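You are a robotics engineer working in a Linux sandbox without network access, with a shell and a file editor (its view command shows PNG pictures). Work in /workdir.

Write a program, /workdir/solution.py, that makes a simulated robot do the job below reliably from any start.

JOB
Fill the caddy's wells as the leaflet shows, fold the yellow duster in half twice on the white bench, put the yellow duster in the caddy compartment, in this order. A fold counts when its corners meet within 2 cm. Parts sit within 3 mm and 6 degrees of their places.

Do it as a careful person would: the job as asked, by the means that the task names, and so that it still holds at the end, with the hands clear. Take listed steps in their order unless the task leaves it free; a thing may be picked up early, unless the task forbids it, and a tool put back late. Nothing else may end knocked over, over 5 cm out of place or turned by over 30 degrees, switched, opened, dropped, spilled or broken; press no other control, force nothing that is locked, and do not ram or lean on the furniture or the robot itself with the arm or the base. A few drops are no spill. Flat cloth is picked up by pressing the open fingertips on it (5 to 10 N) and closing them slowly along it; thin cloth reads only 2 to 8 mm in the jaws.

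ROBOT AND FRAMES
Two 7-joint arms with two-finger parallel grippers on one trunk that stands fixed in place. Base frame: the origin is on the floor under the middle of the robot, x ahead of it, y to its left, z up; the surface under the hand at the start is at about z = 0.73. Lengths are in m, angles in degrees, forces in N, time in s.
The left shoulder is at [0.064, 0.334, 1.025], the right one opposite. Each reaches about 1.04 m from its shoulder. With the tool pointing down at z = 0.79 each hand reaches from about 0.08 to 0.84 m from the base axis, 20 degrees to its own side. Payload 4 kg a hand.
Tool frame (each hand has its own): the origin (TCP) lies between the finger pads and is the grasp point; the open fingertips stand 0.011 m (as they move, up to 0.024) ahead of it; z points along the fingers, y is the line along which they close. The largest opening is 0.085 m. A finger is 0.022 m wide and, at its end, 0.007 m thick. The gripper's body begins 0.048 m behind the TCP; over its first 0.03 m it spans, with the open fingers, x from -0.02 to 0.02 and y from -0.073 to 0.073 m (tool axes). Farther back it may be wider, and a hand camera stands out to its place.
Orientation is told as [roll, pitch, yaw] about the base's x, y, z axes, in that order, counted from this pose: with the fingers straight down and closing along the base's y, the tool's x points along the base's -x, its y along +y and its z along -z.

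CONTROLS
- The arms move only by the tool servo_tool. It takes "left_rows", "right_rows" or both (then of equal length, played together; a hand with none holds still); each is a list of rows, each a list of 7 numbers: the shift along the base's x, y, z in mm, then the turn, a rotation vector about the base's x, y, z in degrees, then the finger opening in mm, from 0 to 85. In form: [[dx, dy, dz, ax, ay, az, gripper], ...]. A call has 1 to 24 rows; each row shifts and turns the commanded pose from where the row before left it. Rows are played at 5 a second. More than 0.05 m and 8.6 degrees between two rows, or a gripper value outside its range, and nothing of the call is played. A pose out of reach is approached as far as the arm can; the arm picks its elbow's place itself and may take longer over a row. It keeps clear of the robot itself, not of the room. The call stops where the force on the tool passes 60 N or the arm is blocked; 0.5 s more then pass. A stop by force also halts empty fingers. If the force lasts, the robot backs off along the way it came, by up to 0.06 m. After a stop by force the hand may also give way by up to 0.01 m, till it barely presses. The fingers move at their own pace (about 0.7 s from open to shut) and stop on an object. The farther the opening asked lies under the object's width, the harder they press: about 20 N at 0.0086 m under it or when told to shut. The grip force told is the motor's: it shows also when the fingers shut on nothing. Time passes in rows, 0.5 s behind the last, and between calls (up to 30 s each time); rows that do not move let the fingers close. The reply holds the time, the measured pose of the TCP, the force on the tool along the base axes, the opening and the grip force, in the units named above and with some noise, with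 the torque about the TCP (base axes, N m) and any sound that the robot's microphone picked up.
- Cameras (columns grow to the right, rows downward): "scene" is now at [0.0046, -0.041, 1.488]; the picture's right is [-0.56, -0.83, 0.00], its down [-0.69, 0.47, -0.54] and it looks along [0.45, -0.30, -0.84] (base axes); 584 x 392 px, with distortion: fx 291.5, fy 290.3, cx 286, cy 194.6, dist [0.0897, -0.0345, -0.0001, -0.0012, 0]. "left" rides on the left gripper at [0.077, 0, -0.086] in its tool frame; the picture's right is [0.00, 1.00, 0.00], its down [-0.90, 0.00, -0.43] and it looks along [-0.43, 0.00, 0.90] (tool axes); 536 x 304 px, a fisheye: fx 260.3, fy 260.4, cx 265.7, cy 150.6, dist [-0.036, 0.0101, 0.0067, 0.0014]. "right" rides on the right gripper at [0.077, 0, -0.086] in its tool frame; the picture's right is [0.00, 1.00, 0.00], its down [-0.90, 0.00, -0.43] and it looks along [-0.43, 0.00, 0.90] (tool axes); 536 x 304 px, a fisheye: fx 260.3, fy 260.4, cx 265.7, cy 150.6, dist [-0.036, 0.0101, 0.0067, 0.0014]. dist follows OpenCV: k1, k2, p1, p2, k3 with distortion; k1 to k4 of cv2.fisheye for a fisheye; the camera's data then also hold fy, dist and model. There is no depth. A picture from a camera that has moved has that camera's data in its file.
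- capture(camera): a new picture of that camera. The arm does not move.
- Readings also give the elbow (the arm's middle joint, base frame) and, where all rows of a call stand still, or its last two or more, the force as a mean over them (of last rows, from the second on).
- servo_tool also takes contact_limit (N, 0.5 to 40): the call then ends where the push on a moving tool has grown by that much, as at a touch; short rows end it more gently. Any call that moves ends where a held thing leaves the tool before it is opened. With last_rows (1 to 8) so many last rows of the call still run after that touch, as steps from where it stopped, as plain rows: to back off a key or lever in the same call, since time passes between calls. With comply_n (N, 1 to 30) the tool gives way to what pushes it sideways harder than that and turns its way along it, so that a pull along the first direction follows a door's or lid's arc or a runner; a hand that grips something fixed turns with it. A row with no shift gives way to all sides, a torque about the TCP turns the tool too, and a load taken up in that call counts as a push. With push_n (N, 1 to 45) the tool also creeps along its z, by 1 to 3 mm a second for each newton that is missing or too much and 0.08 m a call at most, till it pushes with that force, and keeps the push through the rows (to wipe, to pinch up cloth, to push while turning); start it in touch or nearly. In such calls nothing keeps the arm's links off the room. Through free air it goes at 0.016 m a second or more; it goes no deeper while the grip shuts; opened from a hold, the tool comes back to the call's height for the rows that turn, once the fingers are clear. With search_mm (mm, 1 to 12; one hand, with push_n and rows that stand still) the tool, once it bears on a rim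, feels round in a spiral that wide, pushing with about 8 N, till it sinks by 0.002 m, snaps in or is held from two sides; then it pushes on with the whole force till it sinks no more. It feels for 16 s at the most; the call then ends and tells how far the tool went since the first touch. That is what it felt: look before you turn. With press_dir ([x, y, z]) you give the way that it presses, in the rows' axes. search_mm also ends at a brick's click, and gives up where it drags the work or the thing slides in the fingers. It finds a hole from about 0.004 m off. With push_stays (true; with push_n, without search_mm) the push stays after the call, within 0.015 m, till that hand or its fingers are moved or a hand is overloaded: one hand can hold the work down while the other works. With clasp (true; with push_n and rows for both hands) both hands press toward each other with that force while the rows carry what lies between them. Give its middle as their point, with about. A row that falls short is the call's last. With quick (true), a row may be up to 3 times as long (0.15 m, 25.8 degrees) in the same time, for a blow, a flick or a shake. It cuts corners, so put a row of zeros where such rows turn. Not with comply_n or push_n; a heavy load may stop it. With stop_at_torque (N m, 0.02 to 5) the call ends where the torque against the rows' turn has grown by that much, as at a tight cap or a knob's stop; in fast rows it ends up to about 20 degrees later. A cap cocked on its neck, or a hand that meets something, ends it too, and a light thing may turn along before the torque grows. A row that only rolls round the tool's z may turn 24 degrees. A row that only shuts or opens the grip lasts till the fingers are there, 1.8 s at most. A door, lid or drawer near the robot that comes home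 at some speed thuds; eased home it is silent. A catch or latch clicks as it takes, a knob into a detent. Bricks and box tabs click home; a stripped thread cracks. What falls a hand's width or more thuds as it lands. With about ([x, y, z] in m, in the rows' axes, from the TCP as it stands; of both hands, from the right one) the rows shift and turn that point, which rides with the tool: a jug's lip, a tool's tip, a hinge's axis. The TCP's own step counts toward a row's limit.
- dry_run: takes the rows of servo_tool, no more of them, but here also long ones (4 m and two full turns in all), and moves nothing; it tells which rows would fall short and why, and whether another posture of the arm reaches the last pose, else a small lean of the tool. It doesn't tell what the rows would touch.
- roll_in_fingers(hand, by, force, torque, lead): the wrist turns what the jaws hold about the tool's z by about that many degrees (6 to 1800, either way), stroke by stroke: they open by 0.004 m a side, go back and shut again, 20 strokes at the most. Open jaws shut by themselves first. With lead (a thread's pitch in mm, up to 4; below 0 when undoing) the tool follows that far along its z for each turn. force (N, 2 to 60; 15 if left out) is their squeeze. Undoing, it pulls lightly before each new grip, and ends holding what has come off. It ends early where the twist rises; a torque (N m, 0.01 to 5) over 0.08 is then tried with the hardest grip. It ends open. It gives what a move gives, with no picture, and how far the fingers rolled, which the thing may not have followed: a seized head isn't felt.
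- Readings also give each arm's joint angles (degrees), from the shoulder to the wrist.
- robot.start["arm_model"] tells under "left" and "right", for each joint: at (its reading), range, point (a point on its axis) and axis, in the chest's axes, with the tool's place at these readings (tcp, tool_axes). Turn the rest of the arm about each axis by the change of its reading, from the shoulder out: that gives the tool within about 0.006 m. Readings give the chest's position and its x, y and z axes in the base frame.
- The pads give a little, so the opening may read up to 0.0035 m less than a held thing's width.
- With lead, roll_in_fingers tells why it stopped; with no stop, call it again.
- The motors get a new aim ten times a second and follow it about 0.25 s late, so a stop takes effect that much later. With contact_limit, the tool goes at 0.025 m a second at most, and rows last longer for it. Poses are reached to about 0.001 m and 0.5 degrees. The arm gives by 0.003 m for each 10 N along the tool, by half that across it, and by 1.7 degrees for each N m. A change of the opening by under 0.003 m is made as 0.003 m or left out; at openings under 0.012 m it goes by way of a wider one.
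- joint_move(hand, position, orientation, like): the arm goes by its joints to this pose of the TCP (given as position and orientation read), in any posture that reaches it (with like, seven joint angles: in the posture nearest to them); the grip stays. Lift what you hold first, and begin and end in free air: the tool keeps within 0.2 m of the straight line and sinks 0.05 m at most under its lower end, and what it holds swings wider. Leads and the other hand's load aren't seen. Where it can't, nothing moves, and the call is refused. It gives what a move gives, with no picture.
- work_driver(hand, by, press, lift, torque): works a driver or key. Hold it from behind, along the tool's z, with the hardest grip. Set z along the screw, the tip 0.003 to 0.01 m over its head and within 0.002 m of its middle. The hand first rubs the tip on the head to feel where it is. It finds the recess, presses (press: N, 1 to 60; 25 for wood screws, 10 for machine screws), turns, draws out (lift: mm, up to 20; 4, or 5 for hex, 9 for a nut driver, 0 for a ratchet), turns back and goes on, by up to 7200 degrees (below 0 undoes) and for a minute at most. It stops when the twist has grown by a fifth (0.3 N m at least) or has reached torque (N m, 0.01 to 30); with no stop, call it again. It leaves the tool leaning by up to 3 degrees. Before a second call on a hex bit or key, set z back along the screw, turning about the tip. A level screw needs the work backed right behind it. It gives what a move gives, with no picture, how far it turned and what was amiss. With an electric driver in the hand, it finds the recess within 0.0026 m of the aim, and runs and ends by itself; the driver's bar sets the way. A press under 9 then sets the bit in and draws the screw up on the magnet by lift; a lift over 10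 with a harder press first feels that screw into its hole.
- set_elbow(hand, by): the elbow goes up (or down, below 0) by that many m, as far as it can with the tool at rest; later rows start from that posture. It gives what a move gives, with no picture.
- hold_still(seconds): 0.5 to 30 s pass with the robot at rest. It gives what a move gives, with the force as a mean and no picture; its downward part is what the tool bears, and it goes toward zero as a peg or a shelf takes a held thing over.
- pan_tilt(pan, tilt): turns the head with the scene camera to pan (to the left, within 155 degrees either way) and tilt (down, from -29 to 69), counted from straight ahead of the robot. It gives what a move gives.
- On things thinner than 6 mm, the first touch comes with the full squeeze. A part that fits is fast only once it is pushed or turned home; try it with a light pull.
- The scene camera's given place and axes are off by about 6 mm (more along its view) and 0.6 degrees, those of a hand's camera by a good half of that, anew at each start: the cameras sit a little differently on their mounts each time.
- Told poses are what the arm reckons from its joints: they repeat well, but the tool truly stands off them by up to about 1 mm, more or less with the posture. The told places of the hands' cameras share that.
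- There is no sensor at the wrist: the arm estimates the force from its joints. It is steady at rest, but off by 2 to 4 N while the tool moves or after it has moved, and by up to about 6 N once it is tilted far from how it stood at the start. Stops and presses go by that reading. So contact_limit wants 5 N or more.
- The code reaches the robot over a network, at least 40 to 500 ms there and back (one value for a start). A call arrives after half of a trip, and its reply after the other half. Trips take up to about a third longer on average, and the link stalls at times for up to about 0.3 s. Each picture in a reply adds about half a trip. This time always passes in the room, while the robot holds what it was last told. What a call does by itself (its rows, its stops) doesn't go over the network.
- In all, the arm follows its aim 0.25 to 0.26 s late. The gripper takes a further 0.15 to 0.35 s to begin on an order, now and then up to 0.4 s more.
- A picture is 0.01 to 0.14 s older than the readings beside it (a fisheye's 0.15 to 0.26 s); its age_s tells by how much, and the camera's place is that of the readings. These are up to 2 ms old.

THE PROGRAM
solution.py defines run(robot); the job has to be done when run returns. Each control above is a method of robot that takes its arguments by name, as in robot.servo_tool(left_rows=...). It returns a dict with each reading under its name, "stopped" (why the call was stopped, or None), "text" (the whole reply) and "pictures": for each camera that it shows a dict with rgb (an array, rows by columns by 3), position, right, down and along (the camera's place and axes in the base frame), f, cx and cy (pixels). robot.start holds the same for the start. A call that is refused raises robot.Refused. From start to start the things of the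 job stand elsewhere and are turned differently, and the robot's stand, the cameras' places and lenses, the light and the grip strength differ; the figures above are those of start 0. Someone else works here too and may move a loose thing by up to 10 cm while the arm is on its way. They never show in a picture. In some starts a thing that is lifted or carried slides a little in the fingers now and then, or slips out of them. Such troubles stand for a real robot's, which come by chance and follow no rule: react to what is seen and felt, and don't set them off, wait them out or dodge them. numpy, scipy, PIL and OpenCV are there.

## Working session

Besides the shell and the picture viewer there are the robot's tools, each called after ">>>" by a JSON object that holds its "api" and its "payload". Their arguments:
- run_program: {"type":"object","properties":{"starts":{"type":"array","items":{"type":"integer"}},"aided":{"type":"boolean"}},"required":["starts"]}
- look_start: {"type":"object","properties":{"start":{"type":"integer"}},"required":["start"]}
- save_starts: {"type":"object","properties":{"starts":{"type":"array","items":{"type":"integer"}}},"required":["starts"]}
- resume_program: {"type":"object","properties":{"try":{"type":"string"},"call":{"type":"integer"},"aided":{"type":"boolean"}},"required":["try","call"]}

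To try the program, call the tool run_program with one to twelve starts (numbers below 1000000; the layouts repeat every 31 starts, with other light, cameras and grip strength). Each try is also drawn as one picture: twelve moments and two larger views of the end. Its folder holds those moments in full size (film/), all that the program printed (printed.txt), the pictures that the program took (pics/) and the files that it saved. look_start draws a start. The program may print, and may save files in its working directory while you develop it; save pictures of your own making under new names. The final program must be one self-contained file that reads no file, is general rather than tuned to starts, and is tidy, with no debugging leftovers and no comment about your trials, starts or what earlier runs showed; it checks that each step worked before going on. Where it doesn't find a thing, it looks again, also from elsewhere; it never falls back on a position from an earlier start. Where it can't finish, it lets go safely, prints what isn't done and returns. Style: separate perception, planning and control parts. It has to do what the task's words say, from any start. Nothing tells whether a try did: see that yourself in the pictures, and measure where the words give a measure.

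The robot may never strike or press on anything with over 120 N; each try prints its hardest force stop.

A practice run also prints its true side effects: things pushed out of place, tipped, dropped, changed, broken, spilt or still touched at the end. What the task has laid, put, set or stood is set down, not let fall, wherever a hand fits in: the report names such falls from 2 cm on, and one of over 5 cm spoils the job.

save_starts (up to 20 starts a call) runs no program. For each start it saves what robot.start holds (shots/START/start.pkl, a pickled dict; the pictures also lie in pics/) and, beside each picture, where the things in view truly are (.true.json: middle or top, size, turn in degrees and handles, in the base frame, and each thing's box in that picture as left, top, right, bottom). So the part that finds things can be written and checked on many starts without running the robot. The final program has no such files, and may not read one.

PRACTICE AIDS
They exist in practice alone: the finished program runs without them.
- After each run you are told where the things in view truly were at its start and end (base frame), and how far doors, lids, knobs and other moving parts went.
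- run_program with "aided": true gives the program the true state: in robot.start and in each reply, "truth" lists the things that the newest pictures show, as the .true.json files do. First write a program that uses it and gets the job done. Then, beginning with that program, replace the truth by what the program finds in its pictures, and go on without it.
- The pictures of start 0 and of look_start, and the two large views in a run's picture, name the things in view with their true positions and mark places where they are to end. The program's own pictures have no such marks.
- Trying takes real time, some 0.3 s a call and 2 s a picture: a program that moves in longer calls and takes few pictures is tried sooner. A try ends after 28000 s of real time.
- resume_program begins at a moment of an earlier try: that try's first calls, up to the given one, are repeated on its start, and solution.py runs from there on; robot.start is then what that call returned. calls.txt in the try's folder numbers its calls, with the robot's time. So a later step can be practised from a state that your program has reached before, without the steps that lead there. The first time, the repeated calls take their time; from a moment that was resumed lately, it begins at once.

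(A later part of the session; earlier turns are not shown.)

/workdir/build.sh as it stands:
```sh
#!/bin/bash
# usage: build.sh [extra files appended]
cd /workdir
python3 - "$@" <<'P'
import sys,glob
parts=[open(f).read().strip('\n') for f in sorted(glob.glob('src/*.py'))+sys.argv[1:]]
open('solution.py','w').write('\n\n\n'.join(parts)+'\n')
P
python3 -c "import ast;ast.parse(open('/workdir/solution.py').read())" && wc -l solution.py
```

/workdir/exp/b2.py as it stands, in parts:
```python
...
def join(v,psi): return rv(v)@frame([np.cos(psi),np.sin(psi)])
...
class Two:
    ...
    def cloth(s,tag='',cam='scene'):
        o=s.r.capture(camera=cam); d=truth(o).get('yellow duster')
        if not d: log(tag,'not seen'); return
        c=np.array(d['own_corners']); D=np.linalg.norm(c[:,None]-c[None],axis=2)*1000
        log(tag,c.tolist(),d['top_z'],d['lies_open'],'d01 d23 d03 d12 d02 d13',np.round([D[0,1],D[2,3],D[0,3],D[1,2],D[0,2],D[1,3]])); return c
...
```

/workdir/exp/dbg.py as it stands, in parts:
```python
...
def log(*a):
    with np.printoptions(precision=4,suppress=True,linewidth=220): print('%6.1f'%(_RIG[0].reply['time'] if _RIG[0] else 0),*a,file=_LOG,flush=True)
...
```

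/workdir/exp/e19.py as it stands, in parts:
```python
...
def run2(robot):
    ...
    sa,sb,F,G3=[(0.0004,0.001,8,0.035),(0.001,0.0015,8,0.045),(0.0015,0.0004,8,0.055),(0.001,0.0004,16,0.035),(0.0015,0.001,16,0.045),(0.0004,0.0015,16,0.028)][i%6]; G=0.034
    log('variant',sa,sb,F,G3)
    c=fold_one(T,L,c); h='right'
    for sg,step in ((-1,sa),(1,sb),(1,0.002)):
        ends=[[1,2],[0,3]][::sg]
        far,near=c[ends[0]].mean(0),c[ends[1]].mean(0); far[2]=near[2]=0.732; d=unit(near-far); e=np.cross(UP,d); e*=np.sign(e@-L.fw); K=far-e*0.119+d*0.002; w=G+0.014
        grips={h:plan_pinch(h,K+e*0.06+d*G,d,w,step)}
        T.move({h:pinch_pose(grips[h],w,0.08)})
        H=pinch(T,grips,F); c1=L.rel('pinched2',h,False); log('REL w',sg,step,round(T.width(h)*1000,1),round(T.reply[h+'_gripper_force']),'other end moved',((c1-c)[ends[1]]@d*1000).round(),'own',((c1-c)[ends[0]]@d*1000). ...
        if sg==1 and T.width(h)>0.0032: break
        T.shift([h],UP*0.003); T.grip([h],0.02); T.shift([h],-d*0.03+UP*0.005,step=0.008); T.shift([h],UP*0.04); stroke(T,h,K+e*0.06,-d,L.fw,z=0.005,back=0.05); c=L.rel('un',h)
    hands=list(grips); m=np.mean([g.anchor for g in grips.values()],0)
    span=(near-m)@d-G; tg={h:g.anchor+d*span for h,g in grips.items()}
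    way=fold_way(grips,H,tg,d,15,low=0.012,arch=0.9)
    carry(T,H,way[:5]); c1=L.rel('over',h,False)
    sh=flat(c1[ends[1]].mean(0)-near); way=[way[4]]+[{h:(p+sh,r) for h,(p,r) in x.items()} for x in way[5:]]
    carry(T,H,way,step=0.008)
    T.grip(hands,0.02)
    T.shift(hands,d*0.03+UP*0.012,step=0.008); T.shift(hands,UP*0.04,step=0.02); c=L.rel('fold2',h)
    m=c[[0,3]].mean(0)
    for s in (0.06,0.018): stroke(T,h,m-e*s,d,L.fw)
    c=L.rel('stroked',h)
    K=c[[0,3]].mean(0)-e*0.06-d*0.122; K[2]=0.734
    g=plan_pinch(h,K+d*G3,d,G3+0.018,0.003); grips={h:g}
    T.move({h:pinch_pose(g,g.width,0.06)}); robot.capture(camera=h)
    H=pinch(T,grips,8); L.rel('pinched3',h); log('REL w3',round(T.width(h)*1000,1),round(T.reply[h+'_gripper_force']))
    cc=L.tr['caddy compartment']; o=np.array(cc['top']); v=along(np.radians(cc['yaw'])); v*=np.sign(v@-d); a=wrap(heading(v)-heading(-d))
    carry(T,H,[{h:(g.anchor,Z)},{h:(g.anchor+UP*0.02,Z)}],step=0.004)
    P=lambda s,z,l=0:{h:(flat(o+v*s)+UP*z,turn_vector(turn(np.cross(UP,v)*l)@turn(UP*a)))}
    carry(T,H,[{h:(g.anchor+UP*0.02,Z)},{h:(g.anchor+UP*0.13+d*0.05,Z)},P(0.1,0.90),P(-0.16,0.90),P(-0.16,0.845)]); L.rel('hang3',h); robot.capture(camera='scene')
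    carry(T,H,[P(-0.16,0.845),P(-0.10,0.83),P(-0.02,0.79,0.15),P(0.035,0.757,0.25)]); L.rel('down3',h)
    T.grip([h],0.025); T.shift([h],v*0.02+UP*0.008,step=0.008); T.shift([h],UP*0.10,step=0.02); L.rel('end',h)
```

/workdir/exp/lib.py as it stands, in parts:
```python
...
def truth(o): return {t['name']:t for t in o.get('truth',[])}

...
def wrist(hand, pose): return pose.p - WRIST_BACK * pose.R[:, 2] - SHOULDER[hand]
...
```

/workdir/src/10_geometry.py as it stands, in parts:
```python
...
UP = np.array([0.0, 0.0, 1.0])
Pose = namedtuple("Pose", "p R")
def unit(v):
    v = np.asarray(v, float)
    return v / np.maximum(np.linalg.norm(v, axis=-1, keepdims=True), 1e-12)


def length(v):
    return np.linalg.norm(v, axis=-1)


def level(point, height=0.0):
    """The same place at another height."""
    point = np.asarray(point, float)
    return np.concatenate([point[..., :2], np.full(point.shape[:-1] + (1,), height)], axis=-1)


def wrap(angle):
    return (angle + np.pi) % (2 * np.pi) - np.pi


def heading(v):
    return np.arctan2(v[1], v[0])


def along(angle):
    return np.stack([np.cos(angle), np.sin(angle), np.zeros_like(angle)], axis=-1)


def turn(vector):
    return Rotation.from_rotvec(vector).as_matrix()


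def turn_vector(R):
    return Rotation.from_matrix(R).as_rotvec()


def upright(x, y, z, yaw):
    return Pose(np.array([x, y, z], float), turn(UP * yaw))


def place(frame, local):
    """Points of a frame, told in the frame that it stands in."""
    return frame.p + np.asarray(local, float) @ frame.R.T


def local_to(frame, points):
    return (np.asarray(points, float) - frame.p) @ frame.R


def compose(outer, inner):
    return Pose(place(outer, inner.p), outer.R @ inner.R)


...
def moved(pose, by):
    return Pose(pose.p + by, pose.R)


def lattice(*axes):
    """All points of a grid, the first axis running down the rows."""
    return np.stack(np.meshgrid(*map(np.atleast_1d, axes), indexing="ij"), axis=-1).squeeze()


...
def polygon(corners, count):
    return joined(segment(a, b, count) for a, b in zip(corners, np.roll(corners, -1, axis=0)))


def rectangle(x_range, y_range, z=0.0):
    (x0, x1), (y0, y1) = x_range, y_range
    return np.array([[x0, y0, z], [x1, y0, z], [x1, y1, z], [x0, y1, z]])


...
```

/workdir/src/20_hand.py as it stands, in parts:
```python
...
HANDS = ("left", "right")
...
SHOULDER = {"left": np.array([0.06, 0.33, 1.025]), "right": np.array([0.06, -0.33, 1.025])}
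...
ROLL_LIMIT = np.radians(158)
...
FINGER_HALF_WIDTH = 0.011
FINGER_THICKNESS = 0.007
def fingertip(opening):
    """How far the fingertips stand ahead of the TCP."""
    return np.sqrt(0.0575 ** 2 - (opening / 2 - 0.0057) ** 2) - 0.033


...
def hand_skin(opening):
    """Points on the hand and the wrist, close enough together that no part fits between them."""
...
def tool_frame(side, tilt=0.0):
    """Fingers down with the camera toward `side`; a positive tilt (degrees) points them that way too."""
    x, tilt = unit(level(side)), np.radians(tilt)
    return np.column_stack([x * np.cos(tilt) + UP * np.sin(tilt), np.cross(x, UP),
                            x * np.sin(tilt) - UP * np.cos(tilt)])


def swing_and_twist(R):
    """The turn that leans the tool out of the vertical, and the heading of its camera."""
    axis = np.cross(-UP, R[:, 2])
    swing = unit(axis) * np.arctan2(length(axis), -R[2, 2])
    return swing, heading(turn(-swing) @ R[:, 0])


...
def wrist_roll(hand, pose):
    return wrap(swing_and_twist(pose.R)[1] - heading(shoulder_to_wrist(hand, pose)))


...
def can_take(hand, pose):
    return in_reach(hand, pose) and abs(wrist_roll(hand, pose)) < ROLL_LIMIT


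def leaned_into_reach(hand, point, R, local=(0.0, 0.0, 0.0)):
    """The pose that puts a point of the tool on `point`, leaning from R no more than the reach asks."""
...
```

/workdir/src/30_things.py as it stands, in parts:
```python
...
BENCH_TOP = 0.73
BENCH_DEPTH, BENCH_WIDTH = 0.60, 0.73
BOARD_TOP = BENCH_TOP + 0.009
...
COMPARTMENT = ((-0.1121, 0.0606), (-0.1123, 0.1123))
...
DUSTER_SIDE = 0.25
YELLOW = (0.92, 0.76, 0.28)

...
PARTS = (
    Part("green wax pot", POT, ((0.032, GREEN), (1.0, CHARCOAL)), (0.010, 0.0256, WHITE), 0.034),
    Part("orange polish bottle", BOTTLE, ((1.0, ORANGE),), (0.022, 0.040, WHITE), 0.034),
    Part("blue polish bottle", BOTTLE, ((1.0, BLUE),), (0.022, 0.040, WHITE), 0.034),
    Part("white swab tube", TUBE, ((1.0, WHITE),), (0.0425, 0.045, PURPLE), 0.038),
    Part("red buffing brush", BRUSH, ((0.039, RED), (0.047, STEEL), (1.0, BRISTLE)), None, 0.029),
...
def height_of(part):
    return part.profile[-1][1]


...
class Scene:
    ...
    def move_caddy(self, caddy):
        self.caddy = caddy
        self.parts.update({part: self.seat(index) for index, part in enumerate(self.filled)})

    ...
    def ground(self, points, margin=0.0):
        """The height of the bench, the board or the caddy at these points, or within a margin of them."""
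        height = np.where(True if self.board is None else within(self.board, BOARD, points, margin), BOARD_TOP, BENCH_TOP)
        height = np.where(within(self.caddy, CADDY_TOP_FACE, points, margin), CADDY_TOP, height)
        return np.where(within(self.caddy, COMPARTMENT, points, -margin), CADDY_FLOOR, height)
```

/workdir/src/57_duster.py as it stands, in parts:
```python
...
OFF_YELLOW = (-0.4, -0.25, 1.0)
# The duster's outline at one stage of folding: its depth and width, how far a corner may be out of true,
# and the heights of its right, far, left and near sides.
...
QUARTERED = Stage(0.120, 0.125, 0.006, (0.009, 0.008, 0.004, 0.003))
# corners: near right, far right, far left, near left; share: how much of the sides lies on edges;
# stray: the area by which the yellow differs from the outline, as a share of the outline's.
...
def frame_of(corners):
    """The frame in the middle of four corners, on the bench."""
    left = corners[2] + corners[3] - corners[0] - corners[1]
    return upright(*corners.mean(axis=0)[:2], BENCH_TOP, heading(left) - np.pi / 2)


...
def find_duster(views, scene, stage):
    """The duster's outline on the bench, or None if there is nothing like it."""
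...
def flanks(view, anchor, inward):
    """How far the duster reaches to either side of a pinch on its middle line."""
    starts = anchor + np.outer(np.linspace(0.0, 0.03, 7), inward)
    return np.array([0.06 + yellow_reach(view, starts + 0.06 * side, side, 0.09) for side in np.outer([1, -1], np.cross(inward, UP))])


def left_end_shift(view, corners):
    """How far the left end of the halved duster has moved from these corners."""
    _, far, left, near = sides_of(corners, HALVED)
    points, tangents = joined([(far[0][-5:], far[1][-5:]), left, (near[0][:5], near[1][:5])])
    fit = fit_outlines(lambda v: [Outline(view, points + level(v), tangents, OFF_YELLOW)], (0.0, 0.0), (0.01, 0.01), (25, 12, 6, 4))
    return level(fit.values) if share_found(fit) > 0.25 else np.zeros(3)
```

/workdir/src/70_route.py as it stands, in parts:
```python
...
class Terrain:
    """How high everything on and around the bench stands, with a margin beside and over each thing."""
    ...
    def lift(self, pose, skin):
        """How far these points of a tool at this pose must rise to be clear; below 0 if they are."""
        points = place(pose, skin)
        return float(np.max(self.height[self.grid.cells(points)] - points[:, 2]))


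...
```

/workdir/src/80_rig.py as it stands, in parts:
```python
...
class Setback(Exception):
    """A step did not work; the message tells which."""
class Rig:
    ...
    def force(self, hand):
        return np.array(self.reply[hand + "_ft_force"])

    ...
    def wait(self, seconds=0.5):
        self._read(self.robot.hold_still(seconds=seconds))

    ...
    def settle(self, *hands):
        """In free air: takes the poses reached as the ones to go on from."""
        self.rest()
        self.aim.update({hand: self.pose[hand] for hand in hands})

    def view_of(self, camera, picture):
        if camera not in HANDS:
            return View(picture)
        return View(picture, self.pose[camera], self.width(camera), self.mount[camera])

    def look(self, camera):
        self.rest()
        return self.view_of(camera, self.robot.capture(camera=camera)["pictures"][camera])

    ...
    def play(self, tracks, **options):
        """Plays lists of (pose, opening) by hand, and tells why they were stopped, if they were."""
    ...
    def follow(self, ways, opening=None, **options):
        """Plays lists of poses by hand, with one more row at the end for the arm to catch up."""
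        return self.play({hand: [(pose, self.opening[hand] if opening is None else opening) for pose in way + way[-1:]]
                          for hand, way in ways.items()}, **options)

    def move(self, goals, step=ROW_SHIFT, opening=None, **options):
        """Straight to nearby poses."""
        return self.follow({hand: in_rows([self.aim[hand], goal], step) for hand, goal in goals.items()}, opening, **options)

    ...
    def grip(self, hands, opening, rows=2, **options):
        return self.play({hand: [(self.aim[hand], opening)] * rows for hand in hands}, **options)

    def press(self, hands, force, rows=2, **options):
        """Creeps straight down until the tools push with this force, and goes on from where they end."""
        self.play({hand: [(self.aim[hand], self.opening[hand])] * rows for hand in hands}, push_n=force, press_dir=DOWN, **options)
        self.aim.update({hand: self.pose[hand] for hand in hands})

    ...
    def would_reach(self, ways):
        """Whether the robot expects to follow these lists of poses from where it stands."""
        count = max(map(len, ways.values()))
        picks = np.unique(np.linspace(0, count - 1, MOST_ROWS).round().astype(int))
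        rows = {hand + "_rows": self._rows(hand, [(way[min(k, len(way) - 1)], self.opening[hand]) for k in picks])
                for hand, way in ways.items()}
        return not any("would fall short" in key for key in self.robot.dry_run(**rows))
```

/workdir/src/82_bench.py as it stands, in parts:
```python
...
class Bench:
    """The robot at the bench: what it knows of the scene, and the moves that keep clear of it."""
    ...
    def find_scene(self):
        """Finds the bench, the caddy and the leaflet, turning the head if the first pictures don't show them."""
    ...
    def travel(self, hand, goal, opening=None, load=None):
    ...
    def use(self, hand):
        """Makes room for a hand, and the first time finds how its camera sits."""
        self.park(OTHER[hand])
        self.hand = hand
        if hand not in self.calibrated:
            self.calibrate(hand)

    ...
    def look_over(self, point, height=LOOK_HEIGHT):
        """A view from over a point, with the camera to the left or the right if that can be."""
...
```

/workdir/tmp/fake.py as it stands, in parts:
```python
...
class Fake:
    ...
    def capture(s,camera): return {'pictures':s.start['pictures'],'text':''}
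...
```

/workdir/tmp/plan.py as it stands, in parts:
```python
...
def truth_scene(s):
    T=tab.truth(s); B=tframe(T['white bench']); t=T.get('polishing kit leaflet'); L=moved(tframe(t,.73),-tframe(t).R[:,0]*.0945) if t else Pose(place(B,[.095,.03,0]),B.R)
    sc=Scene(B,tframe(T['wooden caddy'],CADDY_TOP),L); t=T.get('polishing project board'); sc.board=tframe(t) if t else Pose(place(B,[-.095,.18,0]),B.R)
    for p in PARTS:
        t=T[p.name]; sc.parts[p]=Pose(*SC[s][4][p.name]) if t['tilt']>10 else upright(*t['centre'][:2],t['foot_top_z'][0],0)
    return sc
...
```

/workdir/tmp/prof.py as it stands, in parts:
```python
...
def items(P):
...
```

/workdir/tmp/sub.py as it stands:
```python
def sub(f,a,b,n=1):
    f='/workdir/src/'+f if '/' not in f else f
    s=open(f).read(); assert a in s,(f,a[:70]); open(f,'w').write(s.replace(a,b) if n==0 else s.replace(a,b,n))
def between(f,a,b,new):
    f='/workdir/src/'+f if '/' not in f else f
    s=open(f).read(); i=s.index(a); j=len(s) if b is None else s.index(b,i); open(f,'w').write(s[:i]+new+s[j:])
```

View /workdir/start0/pics/000_scene.png

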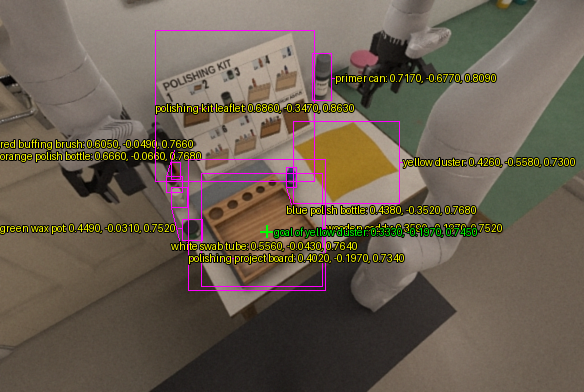

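```bash
cd /workdir && cat > tmp/t4.py <<'E'
from plan import *
Pinch = namedtuple("Pinch", "anchor inward R width step pin")
def pinch_pose(g, w, lift=0.0):
    R = turn(np.cross(g.inward, UP) * np.arctan(g.step / (w + 0.007))) @ g.R
    edge = -0.011 * np.sign(g.R[2, 0]) if abs(g.R[2, 0]) > 0.03 else 0.0
    return Pose(g.anchor + UP * lift - R @ [edge, g.pin * np.sign(R[:, 1] @ g.inward) * w / 2, fingertip(w)], R)
for s in range(31):
    sc=truth_scene(s); sc.filled=list(PARTS); sc.move_caddy(sc.caddy); T=Terrain(sc,0.008,-0.004); B=sc.bench
    def tilts(f):
        o=[]
        for h,y in(('left',0.109),('right',-0.109)):
            for t in range(8,50):
                g=Pinch(place(f,[0,y,0.001]),f.R[:,0],tool_frame(-f.R[:,1],t),0.036,0,0); P=pinch_pose(g,0.036)
                if can_take(h,P): break
            o.append(t if T.lift(P,hand_skin(0.036))<0 else 99)
        return o
    d=np.array(tab.truth(s)['yellow duster']['own_corners']); c=local_to(B,d); 
    yaw=(heading(c[0]-c[1])+np.pi/4)%(np.pi/2)-np.pi/4
    f0=compose(B,upright(*c.mean(0)[:2],0,yaw)); out=[]
    for yaws in ([yaw],np.radians([-30,-20,-10,0,10,20,30])):
        best=[]
        for a in yaws:
            ext=0.125*(np.cos(a)+abs(np.sin(a)))
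            for x in np.arange(-0.305+ext,-0.05,0.02):
                for y in np.arange(-0.37+ext,-0.08,0.01):
                    f=compose(B,upright(x,y,0,a)); rim=place(f,polygon(rectangle((-.125,.125),(-.125,.125)),8)[0])
                    if (sc.ground(rim,0.005)>0.731).any(): continue
                    t=tilts(f); best.append((max(t)+0.1*min(t)+abs(a),t,round(x*1000),round(y*1000),round(np.degrees(a))))
        out.append(min(best)[1:])
    print(s,(local_to(B,SHOULDER['right'])[:2]*1000).round(),(local_to(B,SHOULDER['left'])[:2]*1000).round(),tilts(f0),*out)
E
python3 tmp/t4.py
```

```text
0 [-437.   47.] [-437.  707.] [38, 8] ([11, 8], -169, -94, -6) ([8, 8], -180, -85, 0)
1 [-437.   47.] [-437.  707.] [99, 8] ([23, 8], -178, -173, -1) ([21, 8], -180, -165, 0)
2 [-687.  151.] [-221.  618.] [8, 8] ([8, 8], -178, -223, -1) ([8, 8], -180, -225, 0)
3 [-788.  151.] [-321.  618.] [8, 49] ([8, 8], -178, -123, -1) ([8, 8], -180, -125, 0)
4 [-687.  151.] [-221.  618.] [8, 15] ([8, 8], -155, -210, -13) ([8, 8], -180, -225, 0)
5 [-688.  202.] [-221.  668.] [99, 16] ([10, 8], -178, -183, -1) ([8, 8], -180, -175, 0)
6 [-687.  151.] [-221.  618.] [8, 8] ([8, 8], -168, -223, 6) ([8, 8], -180, -225, 0)
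7 [-688.  202.] [-221.  668.] [8, 16] ([8, 8], -178, -173, -1) ([8, 8], -180, -175, 0)
8 [-687.  151.] [-221.  618.] [8, 8] ([8, 8], -178, -223, -1) ([8, 8], -180, -225, 0)
9 [-437.   -3.] [-437.  657.] [22, 8] ([8, 8], -178, -133, 1) ([8, 8], -180, -135, 0)
10 [-738.  151.] [-272.  618.] [8, 18] ([8, 8], -176, -191, -2) ([8, 8], -180, -195, 0)
11 [-688.  202.] [-221.  668.] [8, 16] ([8, 8], -178, -173, -1) ([8, 8], -180, -175, 0)
12 [-437.   47.] [-437.  707.] [34, 8] ([8, 8], -174, -89, 3) ([8, 8], -180, -85, 0)
13 [-638.  252.] [-171.  718.] [15, 14] ([8, 8], -166, -121, -7) ([8, 8], -180, -125, 0)
14 [-638.  252.] [-171.  718.] [12, 15] ([8, 8], -178, -123, 1) ([8, 8], -180, -125, 0)
15 [-437.   -3.] [-437.  657.] [14, 8] ([8, 8], -178, -133, -1) ([8, 8], -180, -135, 0)
16 [-738.  202.] [-271.  668.] [10, 24] ([8, 8], -173, -128, 3) ([8, 8], -180, -145, 0)
17 [-437.   47.] [-437.  707.] [23, 8] ([11, 8], -178, -103, -1) ([11, 8], -180, -105, 0)
18 [-687.  151.] [-221.  618.] [8, 8] ([8, 8], -178, -223, -1) ([8, 8], -180, -225, 0)
19 [-688.  202.] [-221.  668.] [99, 16] ([8, 8], -178, -173, -1) ([8, 8], -180, -175, 0)
20 [-638.  252.] [-171.  718.] [9, 12] ([8, 8], -178, -123, -1) ([8, 8], -180, -125, 0)
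21 [-687.  151.] [-221.  618.] [8, 8] ([8, 8], -178, -223, -1) ([8, 8], -180, -225, 0)
22 [-687.  151.] [-221.  618.] [8, 17] ([8, 8], -173, -218, -3) ([8, 8], -180, -225, 0)
23 [-687.  151.] [-221.  618.] [8, 8] ([8, 8], -178, -223, -1) ([8, 8], -180, -225, 0)
24 [-687.  151.] [-221.  618.] [8, 19] ([8, 8], -169, -224, 5) ([8, 8], -180, -225, 0)
25 [-437.   47.] [-437.  707.] [14, 8] ([9, 8], -162, -97, 9) ([8, 8], -180, -85, 0)
26 [-738.  202.] [-271.  668.] [10, 33] ([8, 8], -169, -144, -5) ([8, 8], -180, -145, 0)
27 [-437.   -3.] [-437.  657.] [14, 8] ([8, 8], -178, -133, -1) ([8, 8], -180, -135, 0)
28 [-738.  101.] [-271.  568.] [8, 16] ([8, 8], -178, -243, -1) ([8, 8], -180, -245, 0)
29 [-687.  151.] [-221.  618.] [8, 17] ([8, 8], -166, -221, -7) ([8, 8], -180, -225, 0)
30 [-437.   -3.] [-437.  657.] [14, 8] ([8, 8], -178, -133, -1) ([8, 8], -180, -135, 0)
```

```bash
cd /workdir && cat > src/75_cloth.py <<'E'
# --------------------------------------------------------------------------------------
# Planning: handling the duster
# --------------------------------------------------------------------------------------

# A pinch gathers cloth between fingertips that press on it, `width` apart along `inward`. With `pin` 0 both
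# close in on the anchor. With `pin` 1 one holds the cloth down at the anchor, while the other, `step` lower,
# slides in over the bench and pushes the edge of all layers up against it.
Pinch = namedtuple("Pinch", "anchor inward R width step pin")
RIDGE_INSET, RIDGE_WIDTH, RIDGE_TILT = 0.016, 0.036, 9
END_HOOK, ROLL_HOOK = 0.036, 0.038
DRAG_WIDTH = 0.07
LOWEST_FINGER = BENCH_TOP + 0.004


def pinch_pose(pinch, opening=None, lift=0.0):
    """The tool's pose while the fingers are this far apart."""
    opening = pinch.width if opening is None else opening
    R = turn(np.cross(pinch.inward, UP) * np.arctan(pinch.step / (opening + FINGER_THICKNESS))) @ pinch.R
    edge = -FINGER_HALF_WIDTH * np.sign(pinch.R[2, 0]) * (abs(pinch.R[2, 0]) > 0.03)
    touch = [edge, pinch.pin * np.sign(R[:, 1] @ pinch.inward) * opening / 2, fingertip(opening)]
    return Pose(pinch.anchor + UP * lift - R @ touch, R)


def tilt_of(pinch):
    return np.degrees(np.arcsin(pinch.R[2, 0]))


def low_terrain(scene):
    """The terrain for work with the fingertips on the bench."""
    return Terrain(scene, 0.008, -0.004)


def ridge_pinches(terrain, frame):
    """By hand, the pinch at its end of the flat duster's middle line; None if one can't be made."""
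    pinches = {}
    for hand, side in zip(HANDS, (1, -1)):
        anchor = place(frame, [0.0, side * (DUSTER_SIDE / 2 - RIDGE_INSET), 0.001])
        options = (Pinch(anchor, frame.R[:, 0], tool_frame(-frame.R[:, 1], tilt), RIDGE_WIDTH, 0.0, 0) for tilt in range(RIDGE_TILT, 40))
        pinches[hand] = next((pinch for pinch in options if can_take(hand, pinch_pose(pinch))), None)
        if pinches[hand] is None or terrain.lift(pinch_pose(pinches[hand]), hand_skin(RIDGE_WIDTH)) > 0:
            return None
    return pinches


def spot_cost(scene, terrain, frame):
    """How ill a place suits the first fold."""
    rim = place(frame, polygon(rectangle(*np.outer([1, 1], [-0.5, 0.5])) * DUSTER_SIDE, 8)[0])
    x, y, _ = local_to(scene.bench, rim).T
    if x.min() < -BENCH_DEPTH / 2 - 0.003 or y.min() < -BENCH_WIDTH / 2 or scene.ground(rim, 0.004).max() > BENCH_TOP:
        return np.inf
    pinches = ridge_pinches(terrain, frame)
    return sum(map(tilt_of, pinches.values())) if pinches else np.inf


def folding_spot(scene, frame):
    """Where the flat duster, turned as it is, is best pinched by both hands."""
    terrain = low_terrain(scene)
    points = place(scene.bench, lattice(np.arange(-0.17, -0.09, 0.01), np.arange(-0.23, -0.07, 0.01), 0.0).reshape(-1, 3))
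    costs = np.array([spot_cost(scene, terrain, Pose(point, frame.R)) for point in points]).reshape(8, -1)
    costs = np.minimum(ndimage.maximum_filter(costs, 3), costs + 8).ravel() + 20 * length(points - frame.p)
    return Pose(points[np.argmin(costs)], frame.R) if np.isfinite(costs.min()) else None


def drag_pinch(scene, hand, start, by):
    """The open fingertips on the duster, side by side and ahead of its middle, for drawing it along; or None."""
    terrain, anchor = low_terrain(scene), level(start + 0.07 * unit(by), BENCH_TOP + 0.001)
    options = [(tilt + 25 * abs(np.cross(along(angle), unit(by))[2]) + 10 * (sign < 0), angle, sign * tilt)
               for angle in HEADINGS for tilt in range(0, 45, 3) for sign in (1, -1)]
    for _, angle, tilt in sorted(options):
        pinch = Pinch(anchor, along(angle + np.pi / 2), tool_frame(along(angle), tilt), DRAG_WIDTH, 0.0, 0)
        poses = [moved(pinch_pose(pinch), share * by) for share in (0.0, 0.5, 1.0)]
        if all(can_take(hand, pose) and terrain.lift(pose, hand_skin(DRAG_WIDTH)) < 0 for pose in poses):
            return pinch
    return None


def edge_pinches(scene, hand, anchor, inward, width, step):
    """The ways to pinch up an edge of the duster, the most upright first."""
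    terrain, found = low_terrain(scene), []
    for side in np.outer([1, -1], np.cross(UP, inward)):
        options = (Pinch(anchor, inward, tool_frame(side, tilt), width, step, 1) for tilt in sorted(range(-35, 51), key=abs))
        found += itertools.islice((pinch for pinch in options if can_take(hand, pinch_pose(pinch))
                                   and terrain.lift(pinch_pose(pinch), hand_skin(width)) < 0), 1)
    return sorted(found, key=lambda pinch: abs(tilt_of(pinch)) + 6 * abs(wrist_roll(hand, pinch_pose(pinch))))


def leaning(R, direction, degrees):
    """The tool's axes with the wrist swung toward a direction."""
    return turn(np.cross(UP, direction) * np.radians(degrees)) @ R


def carrying(touches, stations, step=0.012):
    """Rows that take the pinched cloth through stations. By hand: where the cloth is in the tool frame, and
    for each station where it is to be, with the tool's axes."""
    ways = {hand: [] for hand in touches}
    for k in range(1, len(next(iter(stations.values())))):
        legs = {hand: (way[k - 1], way[k].p - way[k - 1].p, turn_vector(way[k].R @ way[k - 1].R.T)) for hand, way in stations.items()}
        count = int(max(max(length(shift) / step, length(by) / 0.07) for _, shift, by in legs.values())) + 1
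        for hand, (start, shift, by) in legs.items():
            for share in np.arange(1, count + 1) / count:
                pose = leaned_into_reach(hand, start.p + shift * share, turn(by * share) @ start.R, touches[hand])
                ways[hand].append(moved(pose, UP * max(LOWEST_FINGER - place(pose, hand_skin(0.02))[:, 2].min(), 0.0)))
    return ways


def strip_middle(scene, y):
    """How far to the left the middle of the halved duster is laid: near y, with room for the hand at both ends."""
    spots = lattice(np.arange(-0.28, -0.12, 0.01), np.arange(-0.2, 0.1, 0.005), 0.0)
    taken = spots[scene.ground(place(scene.bench, spots)) > BENCH_TOP]
    return max(min(y, taken[:, 1].min(initial=0.1) - 0.175), -0.21)


def ridge_ways(scene, held):
    """Ways for both hands to lift the duster by its middle line, so that its halves hang together, and to lay it down.

    The first ones draw it onto the bench over the near edge, with the hands leaning more and more away from the robot.
    """
    ahead, left = scene.bench.R.T[:2]
    middle, across = (held["left"].p + held["right"].p) / 2, held["left"].p - held["right"].p
    square = turn(UP * wrap(heading(left) - heading(across)))
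    y = strip_middle(scene, local_to(scene.bench, middle)[1])
    over_edge = ((-0.335, 0.10), (-0.335, 0.05), (-0.26, 0.04), (-0.19, 0.015), (-0.155, 0.006))
    on_top = ((-0.27, 0.13), (-0.19, 0.085), (-0.07, 0.006))
    for stops, leans in ((over_edge, (0, 0)), (over_edge, (15, 0)), (over_edge, (25, 0)), (over_edge, (25, 15)),
                         (over_edge, (35, 25)), (on_top, (15, 15)), (on_top, (30, 15))):
        stations = {}
        for hand, side, lean in zip(HANDS, (1, -1), leans):
            out = side * (length(across) / 2 + 0.002)
            stations[hand] = [held[hand], moved(held[hand], UP * stops[0][1])] + [
                Pose(place(scene.bench, [x, y + out, z + 0.001]), leaning(square @ held[hand].R, ahead, lean)) for x, z in stops]
        yield stations


def over_way(held, span):
    """Stations for a pinched end of the strip, up and over by `span` like a page of a book."""
    direction = unit(span)
    lean = 15 - np.degrees(np.arctan2(-held.R[:, 2] @ direction, -held.R[2, 2]))
    arch = ((0, 0, 0), (0.05, 0.25, 0), (0.25, 0.8, 0.25), (0.5, 1, 0.6), (0.75, 0.72, 0.9), (0.92, 0.32, 1), (1, 0, 1))
    return [Pose(held.p + span * share + UP * (0.45 * rise * length(span) + 0.012 * share), leaning(held.R, direction, lean * turned))
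            for share, rise, turned in arch]


def stroke_way(hand, end, direction, R, height):
    """Stations for the shut fingertips, skimming the duster toward an end of it and off that end."""
    stops = ((-0.045, 0.04), (-0.045, height + 0.003), (-0.03, height), (0.008, height), (0.008, 0.04))
    return [Pose(level(end + direction * s, BENCH_TOP + z), R) for s, z in stops]


def stowing_way(scene, held, trailing, direction):
    """Stations that hang the folded duster outside a rim of the compartment and draw it in along a direction."""
    R = turn(UP * wrap(heading(direction) - heading(-trailing))) @ held.R
    middle = place(scene.caddy, rectangle(*COMPARTMENT).mean(axis=0))
    stops = ((0.05, 0.94, 0), (-0.16, 0.92, 0), (-0.16, 0.845, 0), (-0.10, 0.83, 0), (-0.02, 0.79, 9), (0.035, 0.757, 14))
    return [held, moved(held, UP * 0.13 + trailing * 0.05), Pose(level(held.p + trailing * 0.05, 0.94), held.R)] + [
        Pose(level(middle + direction * s, z), leaning(R, direction, lean)) for s, z, lean in stops]


def way_cost(terrain, hand, way):
    """How far the hand leans along these poses; without bound if it would meet something or overturn its wrist."""
    if any(terrain.lift(pose, hand_skin(0.025)) > 0 or abs(wrist_roll(hand, pose)) > ROLL_LIMIT for pose in way[::2]):
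        return np.inf
    if abs(np.diff([wrist_roll(hand, pose) for pose in way])).max() > 1:
        return np.inf
    return np.degrees(max(length(swing_and_twist(pose.R)[0]) for pose in way))
E
cat > src/87_fold.py <<'E'
# --------------------------------------------------------------------------------------
# Control: folding and stowing the duster
# --------------------------------------------------------------------------------------

GIVE = 0.0003
ONE_LAYER, TWO_LAYERS = 0.0012, 0.003


class Folder:
    """Folds the duster and stows it. `touch` tells, by hand, where the pinched cloth is in the tool frame."""

    def __init__(self, bench):
        self.bench, self.rig, self.scene = bench, bench.rig, bench.scene
        self.ahead, self.left = self.scene.bench.R.T[:2]
        self.sheet, self.touch = None, {}

    def middle(self):
        return frame_of(self.sheet.corners)

    def find(self, stage, views=()):
        """Finds the duster in these views, or else from over where it was last, or else from elsewhere."""
        last = place(self.scene.bench, [-0.1, -0.15, 0.0]) if self.sheet is None else self.middle().p
        views, sheet = list(views), None
        stops = [last + 0.02 * self.left, last - 0.05 * self.left, last + 0.08 * self.ahead, last - 0.08 * self.ahead]
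        while sheet is None or sheet.share < 0.5:
            if views:
                sheet = find_duster(views, self.scene, stage)
                log('FIND', len(views), sheet and (round(sheet.share, 2), round(sheet.stray, 3), MM(sheet.corners)))
            if sheet is None or sheet.share < 0.5:
                if not stops:
                    raise Setback("the duster was not found lying as it should")
                views.append(self.bench.look_over(stops.pop(0), 0.9))
        self.sheet = sheet
        return sheet

    def hover(self, pinches, lift):
        for hand, pinch in pinches.items():
            pose = pinch_pose(pinch, lift=lift)
            self.bench.travel(hand, leaned_into_reach(hand, pose.p, pose.R), pinch.width)

    def set_on(self, pinches, force):
        """Sets the open fingertips on the cloth with this force, and tells how high each hand is then aimed."""
        rig = self.rig
        rig.move({hand: pinch_pose(pinch, lift=0.03) for hand, pinch in pinches.items()})
        rig.move({hand: pinch_pose(pinch, lift=0.004) for hand, pinch in pinches.items()}, 0.012)
        rig.settle(*pinches)
        rig.move({hand: pinch_pose(pinch, lift=0.003) for hand, pinch in pinches.items()})
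        log('HOVER', [(round(tilt_of(pinch)), rig.force(hand)) for hand, pinch in pinches.items()])
        rig.press(list(pinches), force, rows=6)
        lifts = {hand: rig.pose[hand].p[2] - pinch_pose(pinch).p[2] - GIVE * force for hand, pinch in pinches.items()}
        log('PRESS', [(round(lifts[hand] * 1000, 1), rig.force(hand)) for hand in pinches])
        rig.aim.update({hand: pinch_pose(pinch, lift=lifts[hand]) for hand, pinch in pinches.items()})
        return lifts

    def pinch(self, pinches, force):
        """Closes the fingers slowly along the cloth, easing off for the last of it, and tells the poses of what they hold."""
        rig, last = self.rig, 0.012
        lifts = self.set_on(pinches, force)
        width = max(pinch.width for pinch in pinches.values())
        openings = np.linspace(width, last, round((width - last) / 0.007) + 1)
        for wider, opening in zip(openings, openings[1:]):
            poses = {hand: pinch_pose(pinch, opening, lifts[hand]) for hand, pinch in pinches.items()}
            rig.play({hand: [(pose, wider), (pose, opening)] for hand, pose in poses.items()})
        log('GATHERED', [rig.force(hand) for hand in pinches])
        eased = {hand: moved(poses[hand], UP * (GIVE * force + 0.001) + pinch.pin * pinch.inward * last / 2) for hand, pinch in pinches.items()}
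        if rig.play({hand: [(pose, last), (pose, 0.0), (pose, 0.0)] for hand, pose in eased.items()}):
            rig.play({hand: [(pose, 0.0)] * 2 for hand, pose in eased.items()})
        for _ in range(5):
            before = [rig.width(hand) for hand in pinches]
            rig.wait(1.0)
            if np.allclose(before, [rig.width(hand) for hand in pinches], atol=0.0003):
                break
        log('FIRM', [rig.width(hand) * 1000 for hand in pinches])
        self.touch = {hand: local_to(rig.aim[hand], pinch.anchor) for hand, pinch in pinches.items()}
        return self.held()

    def held(self):
        return {hand: Pose(place(self.rig.aim[hand], touch), self.rig.aim[hand].R) for hand, touch in self.touch.items()}

    def holds(self, least=ONE_LAYER):
        return all(self.rig.width(hand) > least for hand in self.touch)

    def carry(self, stations, step=0.012):
        stopped = self.rig.follow(carrying(self.touch, stations, step))
        if stopped or not self.holds():
            raise Setback(f"the duster was not carried through: {stopped or 'it left the fingers'}")

    def release(self, opening, away):
        """Opens the fingers a little and slides them out of the cloth."""
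        hands, self.touch = list(self.touch), {}
        self.rig.grip(hands, opening, 3)
        self.rig.shift(hands, away, 0.008)
        self.rig.move({hand: leaned_into_reach(hand, self.rig.aim[hand].p + UP * 0.06, self.rig.aim[hand].R) for hand in hands}, 0.02)

    def unpinch(self, pinches):
        """Spreads out again what the fingers have gathered."""
        rig, self.touch = self.rig, {}
        rig.move({hand: pinch_pose(pinch, 0.0, -0.002) for hand, pinch in pinches.items()})
        rig.play({hand: [(pinch_pose(pinch, opening, -0.002), opening) for opening in np.linspace(0.008, pinch.width + 0.012, 12)]
                  for hand, pinch in pinches.items()})
        rig.shift(list(pinches), UP * 0.04)

    def draw_into_place(self):
        """Slides the flat duster to where both hands can take it well."""
        rig, scene, hand = self.rig, self.scene, "right"
        for attempt in range(5):
            frame = self.middle()
            spot = folding_spot(scene, frame)
            if spot is None:
                raise Setback("there is no room to fold the duster")
            terrain = low_terrain(scene)
            log('SPOT', MM(frame.p), MM(spot.p), spot_cost(scene, terrain, frame), spot_cost(scene, terrain, spot))
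            if spot_cost(scene, terrain, frame) < spot_cost(scene, terrain, spot) + 2 + 2 * attempt:
                return
            pinch = drag_pinch(scene, hand, frame.p, spot.p - frame.p)
            if pinch is None:
                raise Setback("the duster is out of reach")
            self.bench.use(hand)
            self.hover({hand: pinch}, 0.12)
            self.find(FLAT, [rig.look(hand)])
            if length(self.middle().p - frame.p) < 0.01:
                self.set_on({hand: pinch}, 6)
                rig.shift([hand], spot.p - frame.p, 0.008)
                log('DRAGGED', rig.force(hand))
                rig.shift([hand], UP * 0.03, 0.01)
                self.sheet = self.sheet._replace(corners=self.sheet.corners + spot.p - frame.p)
                self.find(FLAT)
                rel('dragged')

    def take_ridge(self):
        """Pinches the middle line of the flat duster at both ends, and tells the poses of what the fingers hold."""
        rig, scene = self.rig, self.scene
        for attempt in range(6):
            self.draw_into_place()
            before = self.middle()
            pinches = ridge_pinches(low_terrain(scene), before)
            if pinches is None:
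                continue
            self.hover(dict(reversed(pinches.items())), 0.11)
            self.find(FLAT, [rig.look(hand) for hand in HANDS])
            rel('flat')
            pinches = ridge_pinches(low_terrain(scene), self.middle())
            if pinches is None or length(self.middle().p - before.p) > 0.015:
                continue
            held = self.pinch(pinches, 6)
            sides = np.array([flanks(rig.look(hand), pinch.anchor, pinch.inward) for hand, pinch in pinches.items()])
            log('FLANKS', sides.ravel() * 1000)
            rel('pinched', pinches)
            if self.holds() and not np.any(abs(np.diff(sides)) > 0.009 + 0.001 * attempt):
                return held
            self.unpinch(pinches)
        raise Setback("the duster's middle could not be pinched up")

    def fold_once(self):
        rig, scene = self.rig, self.scene
        for hand in HANDS:
            self.bench.use(hand)
        self.find(FLAT)
        self.take_ridge()
        self.carry({hand: [pose, moved(pose, UP * 0.02)] for hand, pose in self.held().items()}, 0.004)
        for n, stations in enumerate(ridge_ways(scene, self.held())):
            if rig.would_reach(carrying(self.touch, stations)):
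                break
        else:
            raise Setback("there is no way to lay the duster down")
        log('WAY', n)
        self.carry(stations)
        ridge = (stations["left"][-1].p + stations["right"][-1].p) / 2
        self.release(0.022, self.ahead * 0.02 + UP * 0.004)
        self.sheet = self.sheet._replace(corners=self.sheet.corners + ridge - 0.05 * self.ahead - self.middle().p)
        self.bench.use("right")
        self.find(HALVED)
        rel('fold1')

    def take_edge(self, hand, stage, hook, play, step, suits):
        """Pinches up the middle of the duster's right side, in a way that `suits` what is to follow."""
        for _ in range(4):
            frame, corners = self.middle(), self.sheet.corners
            anchor = level(corners[:2].mean(axis=0) + hook * frame.R[:, 1], BENCH_TOP + stage.thickness)
            options = edge_pinches(self.scene, hand, anchor, frame.R[:, 1], hook + play, step)
            pinch = min(options, key=suits, default=None)
            if pinch is None:
                raise Setback("the duster's edge is out of reach")
            if length(self.rig.aim[hand].p - pinch_pose(pinch, lift=0.11).p) < 0.02:
                self.pinch({hand: pinch}, 8)
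                return pinch
            self.hover({hand: pinch}, 0.11)
            self.find(stage, [self.rig.look(hand)])
        raise Setback("the duster's edge was not reached")

    def fold_again(self):
        rig, hand = self.rig, "right"
        terrain = low_terrain(self.scene)

        def way_from(held):
            return over_way(held, level(self.sheet.corners[2:].mean(axis=0) - (END_HOOK - 0.002) * self.middle().R[:, 1] - held.p))

        def cost(pinch):
            touch = {hand: local_to(pinch_pose(pinch, 0.0), pinch.anchor)}
            return way_cost(terrain, hand, carrying(touch, {hand: way_from(Pose(pinch.anchor, pinch.R))})[hand])

        pinch = self.take_edge(hand, HALVED, END_HOOK, 0.012, 0.002, cost)
        rel('pinched2')
        if not self.holds(TWO_LAYERS):
            raise Setback("only one layer was pinched")
        way = way_from(self.held()[hand])
        self.carry({hand: way[:5]})
        shift = left_end_shift(rig.look(hand), self.sheet.corners)
        log('SHIFT', MM(self.scene.bench.p + shift))
        rel('over')
        self.carry({hand: [way[4]] + [moved(pose, shift) for pose in way[5:]]}, 0.008)
        self.release(0.02, pinch.inward * 0.03 + UP * 0.012)
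        self.sheet = self.sheet._replace(corners=self.sheet.corners + pinch.inward * DUSTER_SIDE / 4)
        self.find(QUARTERED)
        rel('fold2')
        self.smooth(hand, pinch.R)
        self.find(QUARTERED)
        rel('stroked')

    def smooth(self, hand, R):
        """Strokes down the end that the pinch has left standing."""
        rig, corners, direction = self.rig, self.sheet.corners, self.middle().R[:, 1]
        touch = {hand: np.array([0.0, 0.0, fingertip(0.0)])}
        for share in (0.5, 0.15):
            stations = stroke_way(hand, corners[3] + share * (corners[2] - corners[3]), direction, tool_frame(R[:, 0]), 0.007)
            self.bench.travel(hand, leaned_into_reach(hand, *stations[0], touch[hand]), 0.0)
            rig.follow(carrying(touch, {hand: stations}, 0.007))

    def stow(self):
        rig, scene, hand = self.rig, self.scene, "right"
        terrain = low_terrain(scene)

        def best_way(held, touch, trailing):
            ways = [(direction, stowing_way(scene, held, trailing, direction)) for direction in np.outer([1, -1], scene.caddy.R[:, 1])]
            costs = [way_cost(terrain, hand, carrying(touch, {hand: way}, 0.025)[hand]) + 15 * direction @ trailing for direction, way in ways]
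            return min(costs), *ways[np.argmin(costs)]

        def cost(pinch):
            return best_way(Pose(pinch.anchor, pinch.R), {hand: local_to(pinch_pose(pinch, 0.0), pinch.anchor)}, pinch.inward)[0]

        pinch = self.take_edge(hand, QUARTERED, ROLL_HOOK, 0.018, 0.003, cost)
        rel('pinched3')
        held = self.held()[hand]
        self.carry({hand: [held, moved(held, UP * 0.02)]}, 0.004)
        c, direction, way = best_way(self.held()[hand], self.touch, pinch.inward)
        log('STOW', round(c), MM(scene.bench.p + direction))
        self.carry({hand: way[:6]})
        rel('hang3')
        self.carry({hand: way[5:]})
        self.release(0.025, direction * 0.02 + UP * 0.008)
        self.bench.look_over(place(scene.caddy, rectangle(*COMPARTMENT).mean(axis=0)))
        rel('end')
E
PYTHONPATH=tmp python3 - <<'E'
from sub import *
f='src/57_duster.py'
between(f,"# The duster's outline at one stage","# corners: near right","""# The duster at one stage of folding: its depth, width and thickness, how far a corner may be out of true,
# and the heights of its right, far, left and near sides.
Stage = namedtuple("Stage", "depth width thickness slack heights")
FLAT = Stage(DUSTER_SIDE, DUSTER_SIDE, 0.001, 0.0007, (0.001, 0.001, 0.001, 0.001))
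HALVED = Stage(0.118, DUSTER_SIDE, 0.002, 0.006, (0.003, 0.006, 0.003, 0.002))
QUARTERED = Stage(0.120, 0.125, 0.004, 0.006, (0.009, 0.008, 0.004, 0.003))
""")
sub('src/30_things.py',"YELLOW = (0.92, 0.76, 0.28)","YELLOW = (0.88, 0.72, 0.23)")
E
sed -n 1,16p src/57_duster.py; cat tmp/sub.py; grep -n HEADINGS src/72_grasp.py | head -2
cat > exp/cl.py <<'E'
_B=[None]
def MM(p):
    b=_B[0].scene.bench; return ' '.join('(%d %d)'%tuple(np.round(x[:2]*1000)) for x in local_to(b,np.reshape(p,(-1,3))))
def rel(tag,pinches=None):
    B=_B[0]; d={t['name']:t for t in B.rig.robot.last.get('truth',[])}.get('yellow duster') if 'pictures' in B.rig.robot.last and B.rig.robot.last['pictures'] else None
    if not d:
        o=B.rig.robot.capture(camera='right'); B.rig.view_of('right',o['pictures']['right']); d={t['name']:t for t in o.get('truth',[])}.get('yellow duster')
    if not d: log('REL',tag,'not seen'); return
    c0=np.array(d['own_corners']); c=local_to(B.scene.bench,c0)*1000; D=np.linalg.norm(c[:,None]-c[None],axis=2); x=''
    if pinches: x=[int(round(abs((c0[k]-pinches[h].anchor)@pinches[h].inward)*1000)) for h in HANDS for k in sorted(sorted(range(4),key=lambda k:length(c0[k]-pinches[h].anchor))[:2],key=lambda k:-c[k,0])]
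    if tag=='fold1': x='gap %d'%np.sort(D,axis=1)[:,1].max()
    log('REL',tag,' '.join('(%d %d %d)'%tuple(np.round(v)) for v in c),'max',round(D.max()),'top',round(d['top_z']*1000-730),x)
def truth_bench(robot):
    B=Bench(robot); _B[0]=B; B.find_scene(); S=B.scene; T=TRUTH
    t=T['white bench']; S.bench=upright(*t['top'][:2],BENCH_TOP,np.radians(t['yaw']+90))
    t=T.get('polishing project board'); S.board=upright(*t['centre'][:2],BOARD_TOP,np.radians(t['yaw']+90)) if t else Pose(place(S.bench,[-.095,.18,0]),S.bench.R)
    for p in PARTS:
        t=T.get(p.name); S.parts[p]=upright(*t['centre'][:2],t['centre'][2]-height_of(p)/2,0) if t else upright(*place(S.bench,[0.1,0.33,0]),0)
    return B
E
cat > exp/c1.py <<'E'
def run2(robot):
    B=truth_bench(robot); F=Folder(B)
    F.fold_once(); F.fold_again(); F.stow(); log('DONE')
E
./build.sh exp/dbg.py exp/cl.py exp/c1.py
```

```text
# --------------------------------------------------------------------------------------
# Perception: the duster
# --------------------------------------------------------------------------------------

OFF_YELLOW = (-0.4, -0.25, 1.0)
# The duster at one stage of folding: its depth, width and thickness, how far a corner may be out of true,
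# and the heights of its right, far, left and near sides.
Stage = namedtuple("Stage", "depth width thickness slack heights")
FLAT = Stage(DUSTER_SIDE, DUSTER_SIDE, 0.001, 0.0007, (0.001, 0.001, 0.001, 0.001))
HALVED = Stage(0.118, DUSTER_SIDE, 0.002, 0.006, (0.003, 0.006, 0.003, 0.002))
QUARTERED = Stage(0.120, 0.125, 0.004, 0.006, (0.009, 0.008, 0.004, 0.003))
# corners: near right, far right, far left, near left; share: how much of the sides lies on edges;
# stray: the area by which the yellow differs from the outline, as a share of the outline's.
Sheet = namedtuple("Sheet", "corners share stray")


def sub(f,a,b,n=1):
    f='/workdir/src/'+f if '/' not in f else f
    s=open(f).read(); assert a in s,(f,a[:70]); open(f,'w').write(s.replace(a,b) if n==0 else s.replace(a,b,n))
def between(f,a,b,new):
    f='/workdir/src/'+f if '/' not in f else f
    s=open(f).read(); i=s.index(a); j=len(s) if b is None else s.index(b,i); open(f,'w').write(s[:i]+new+s[j:])
8:HEADINGS = np.radians(np.arange(0, 360, 10))
36:        yield [compose(standing, Pose(middle, tool_frame(along(angle), tilt))) for angle in HEADINGS]
2280 solution.py
```

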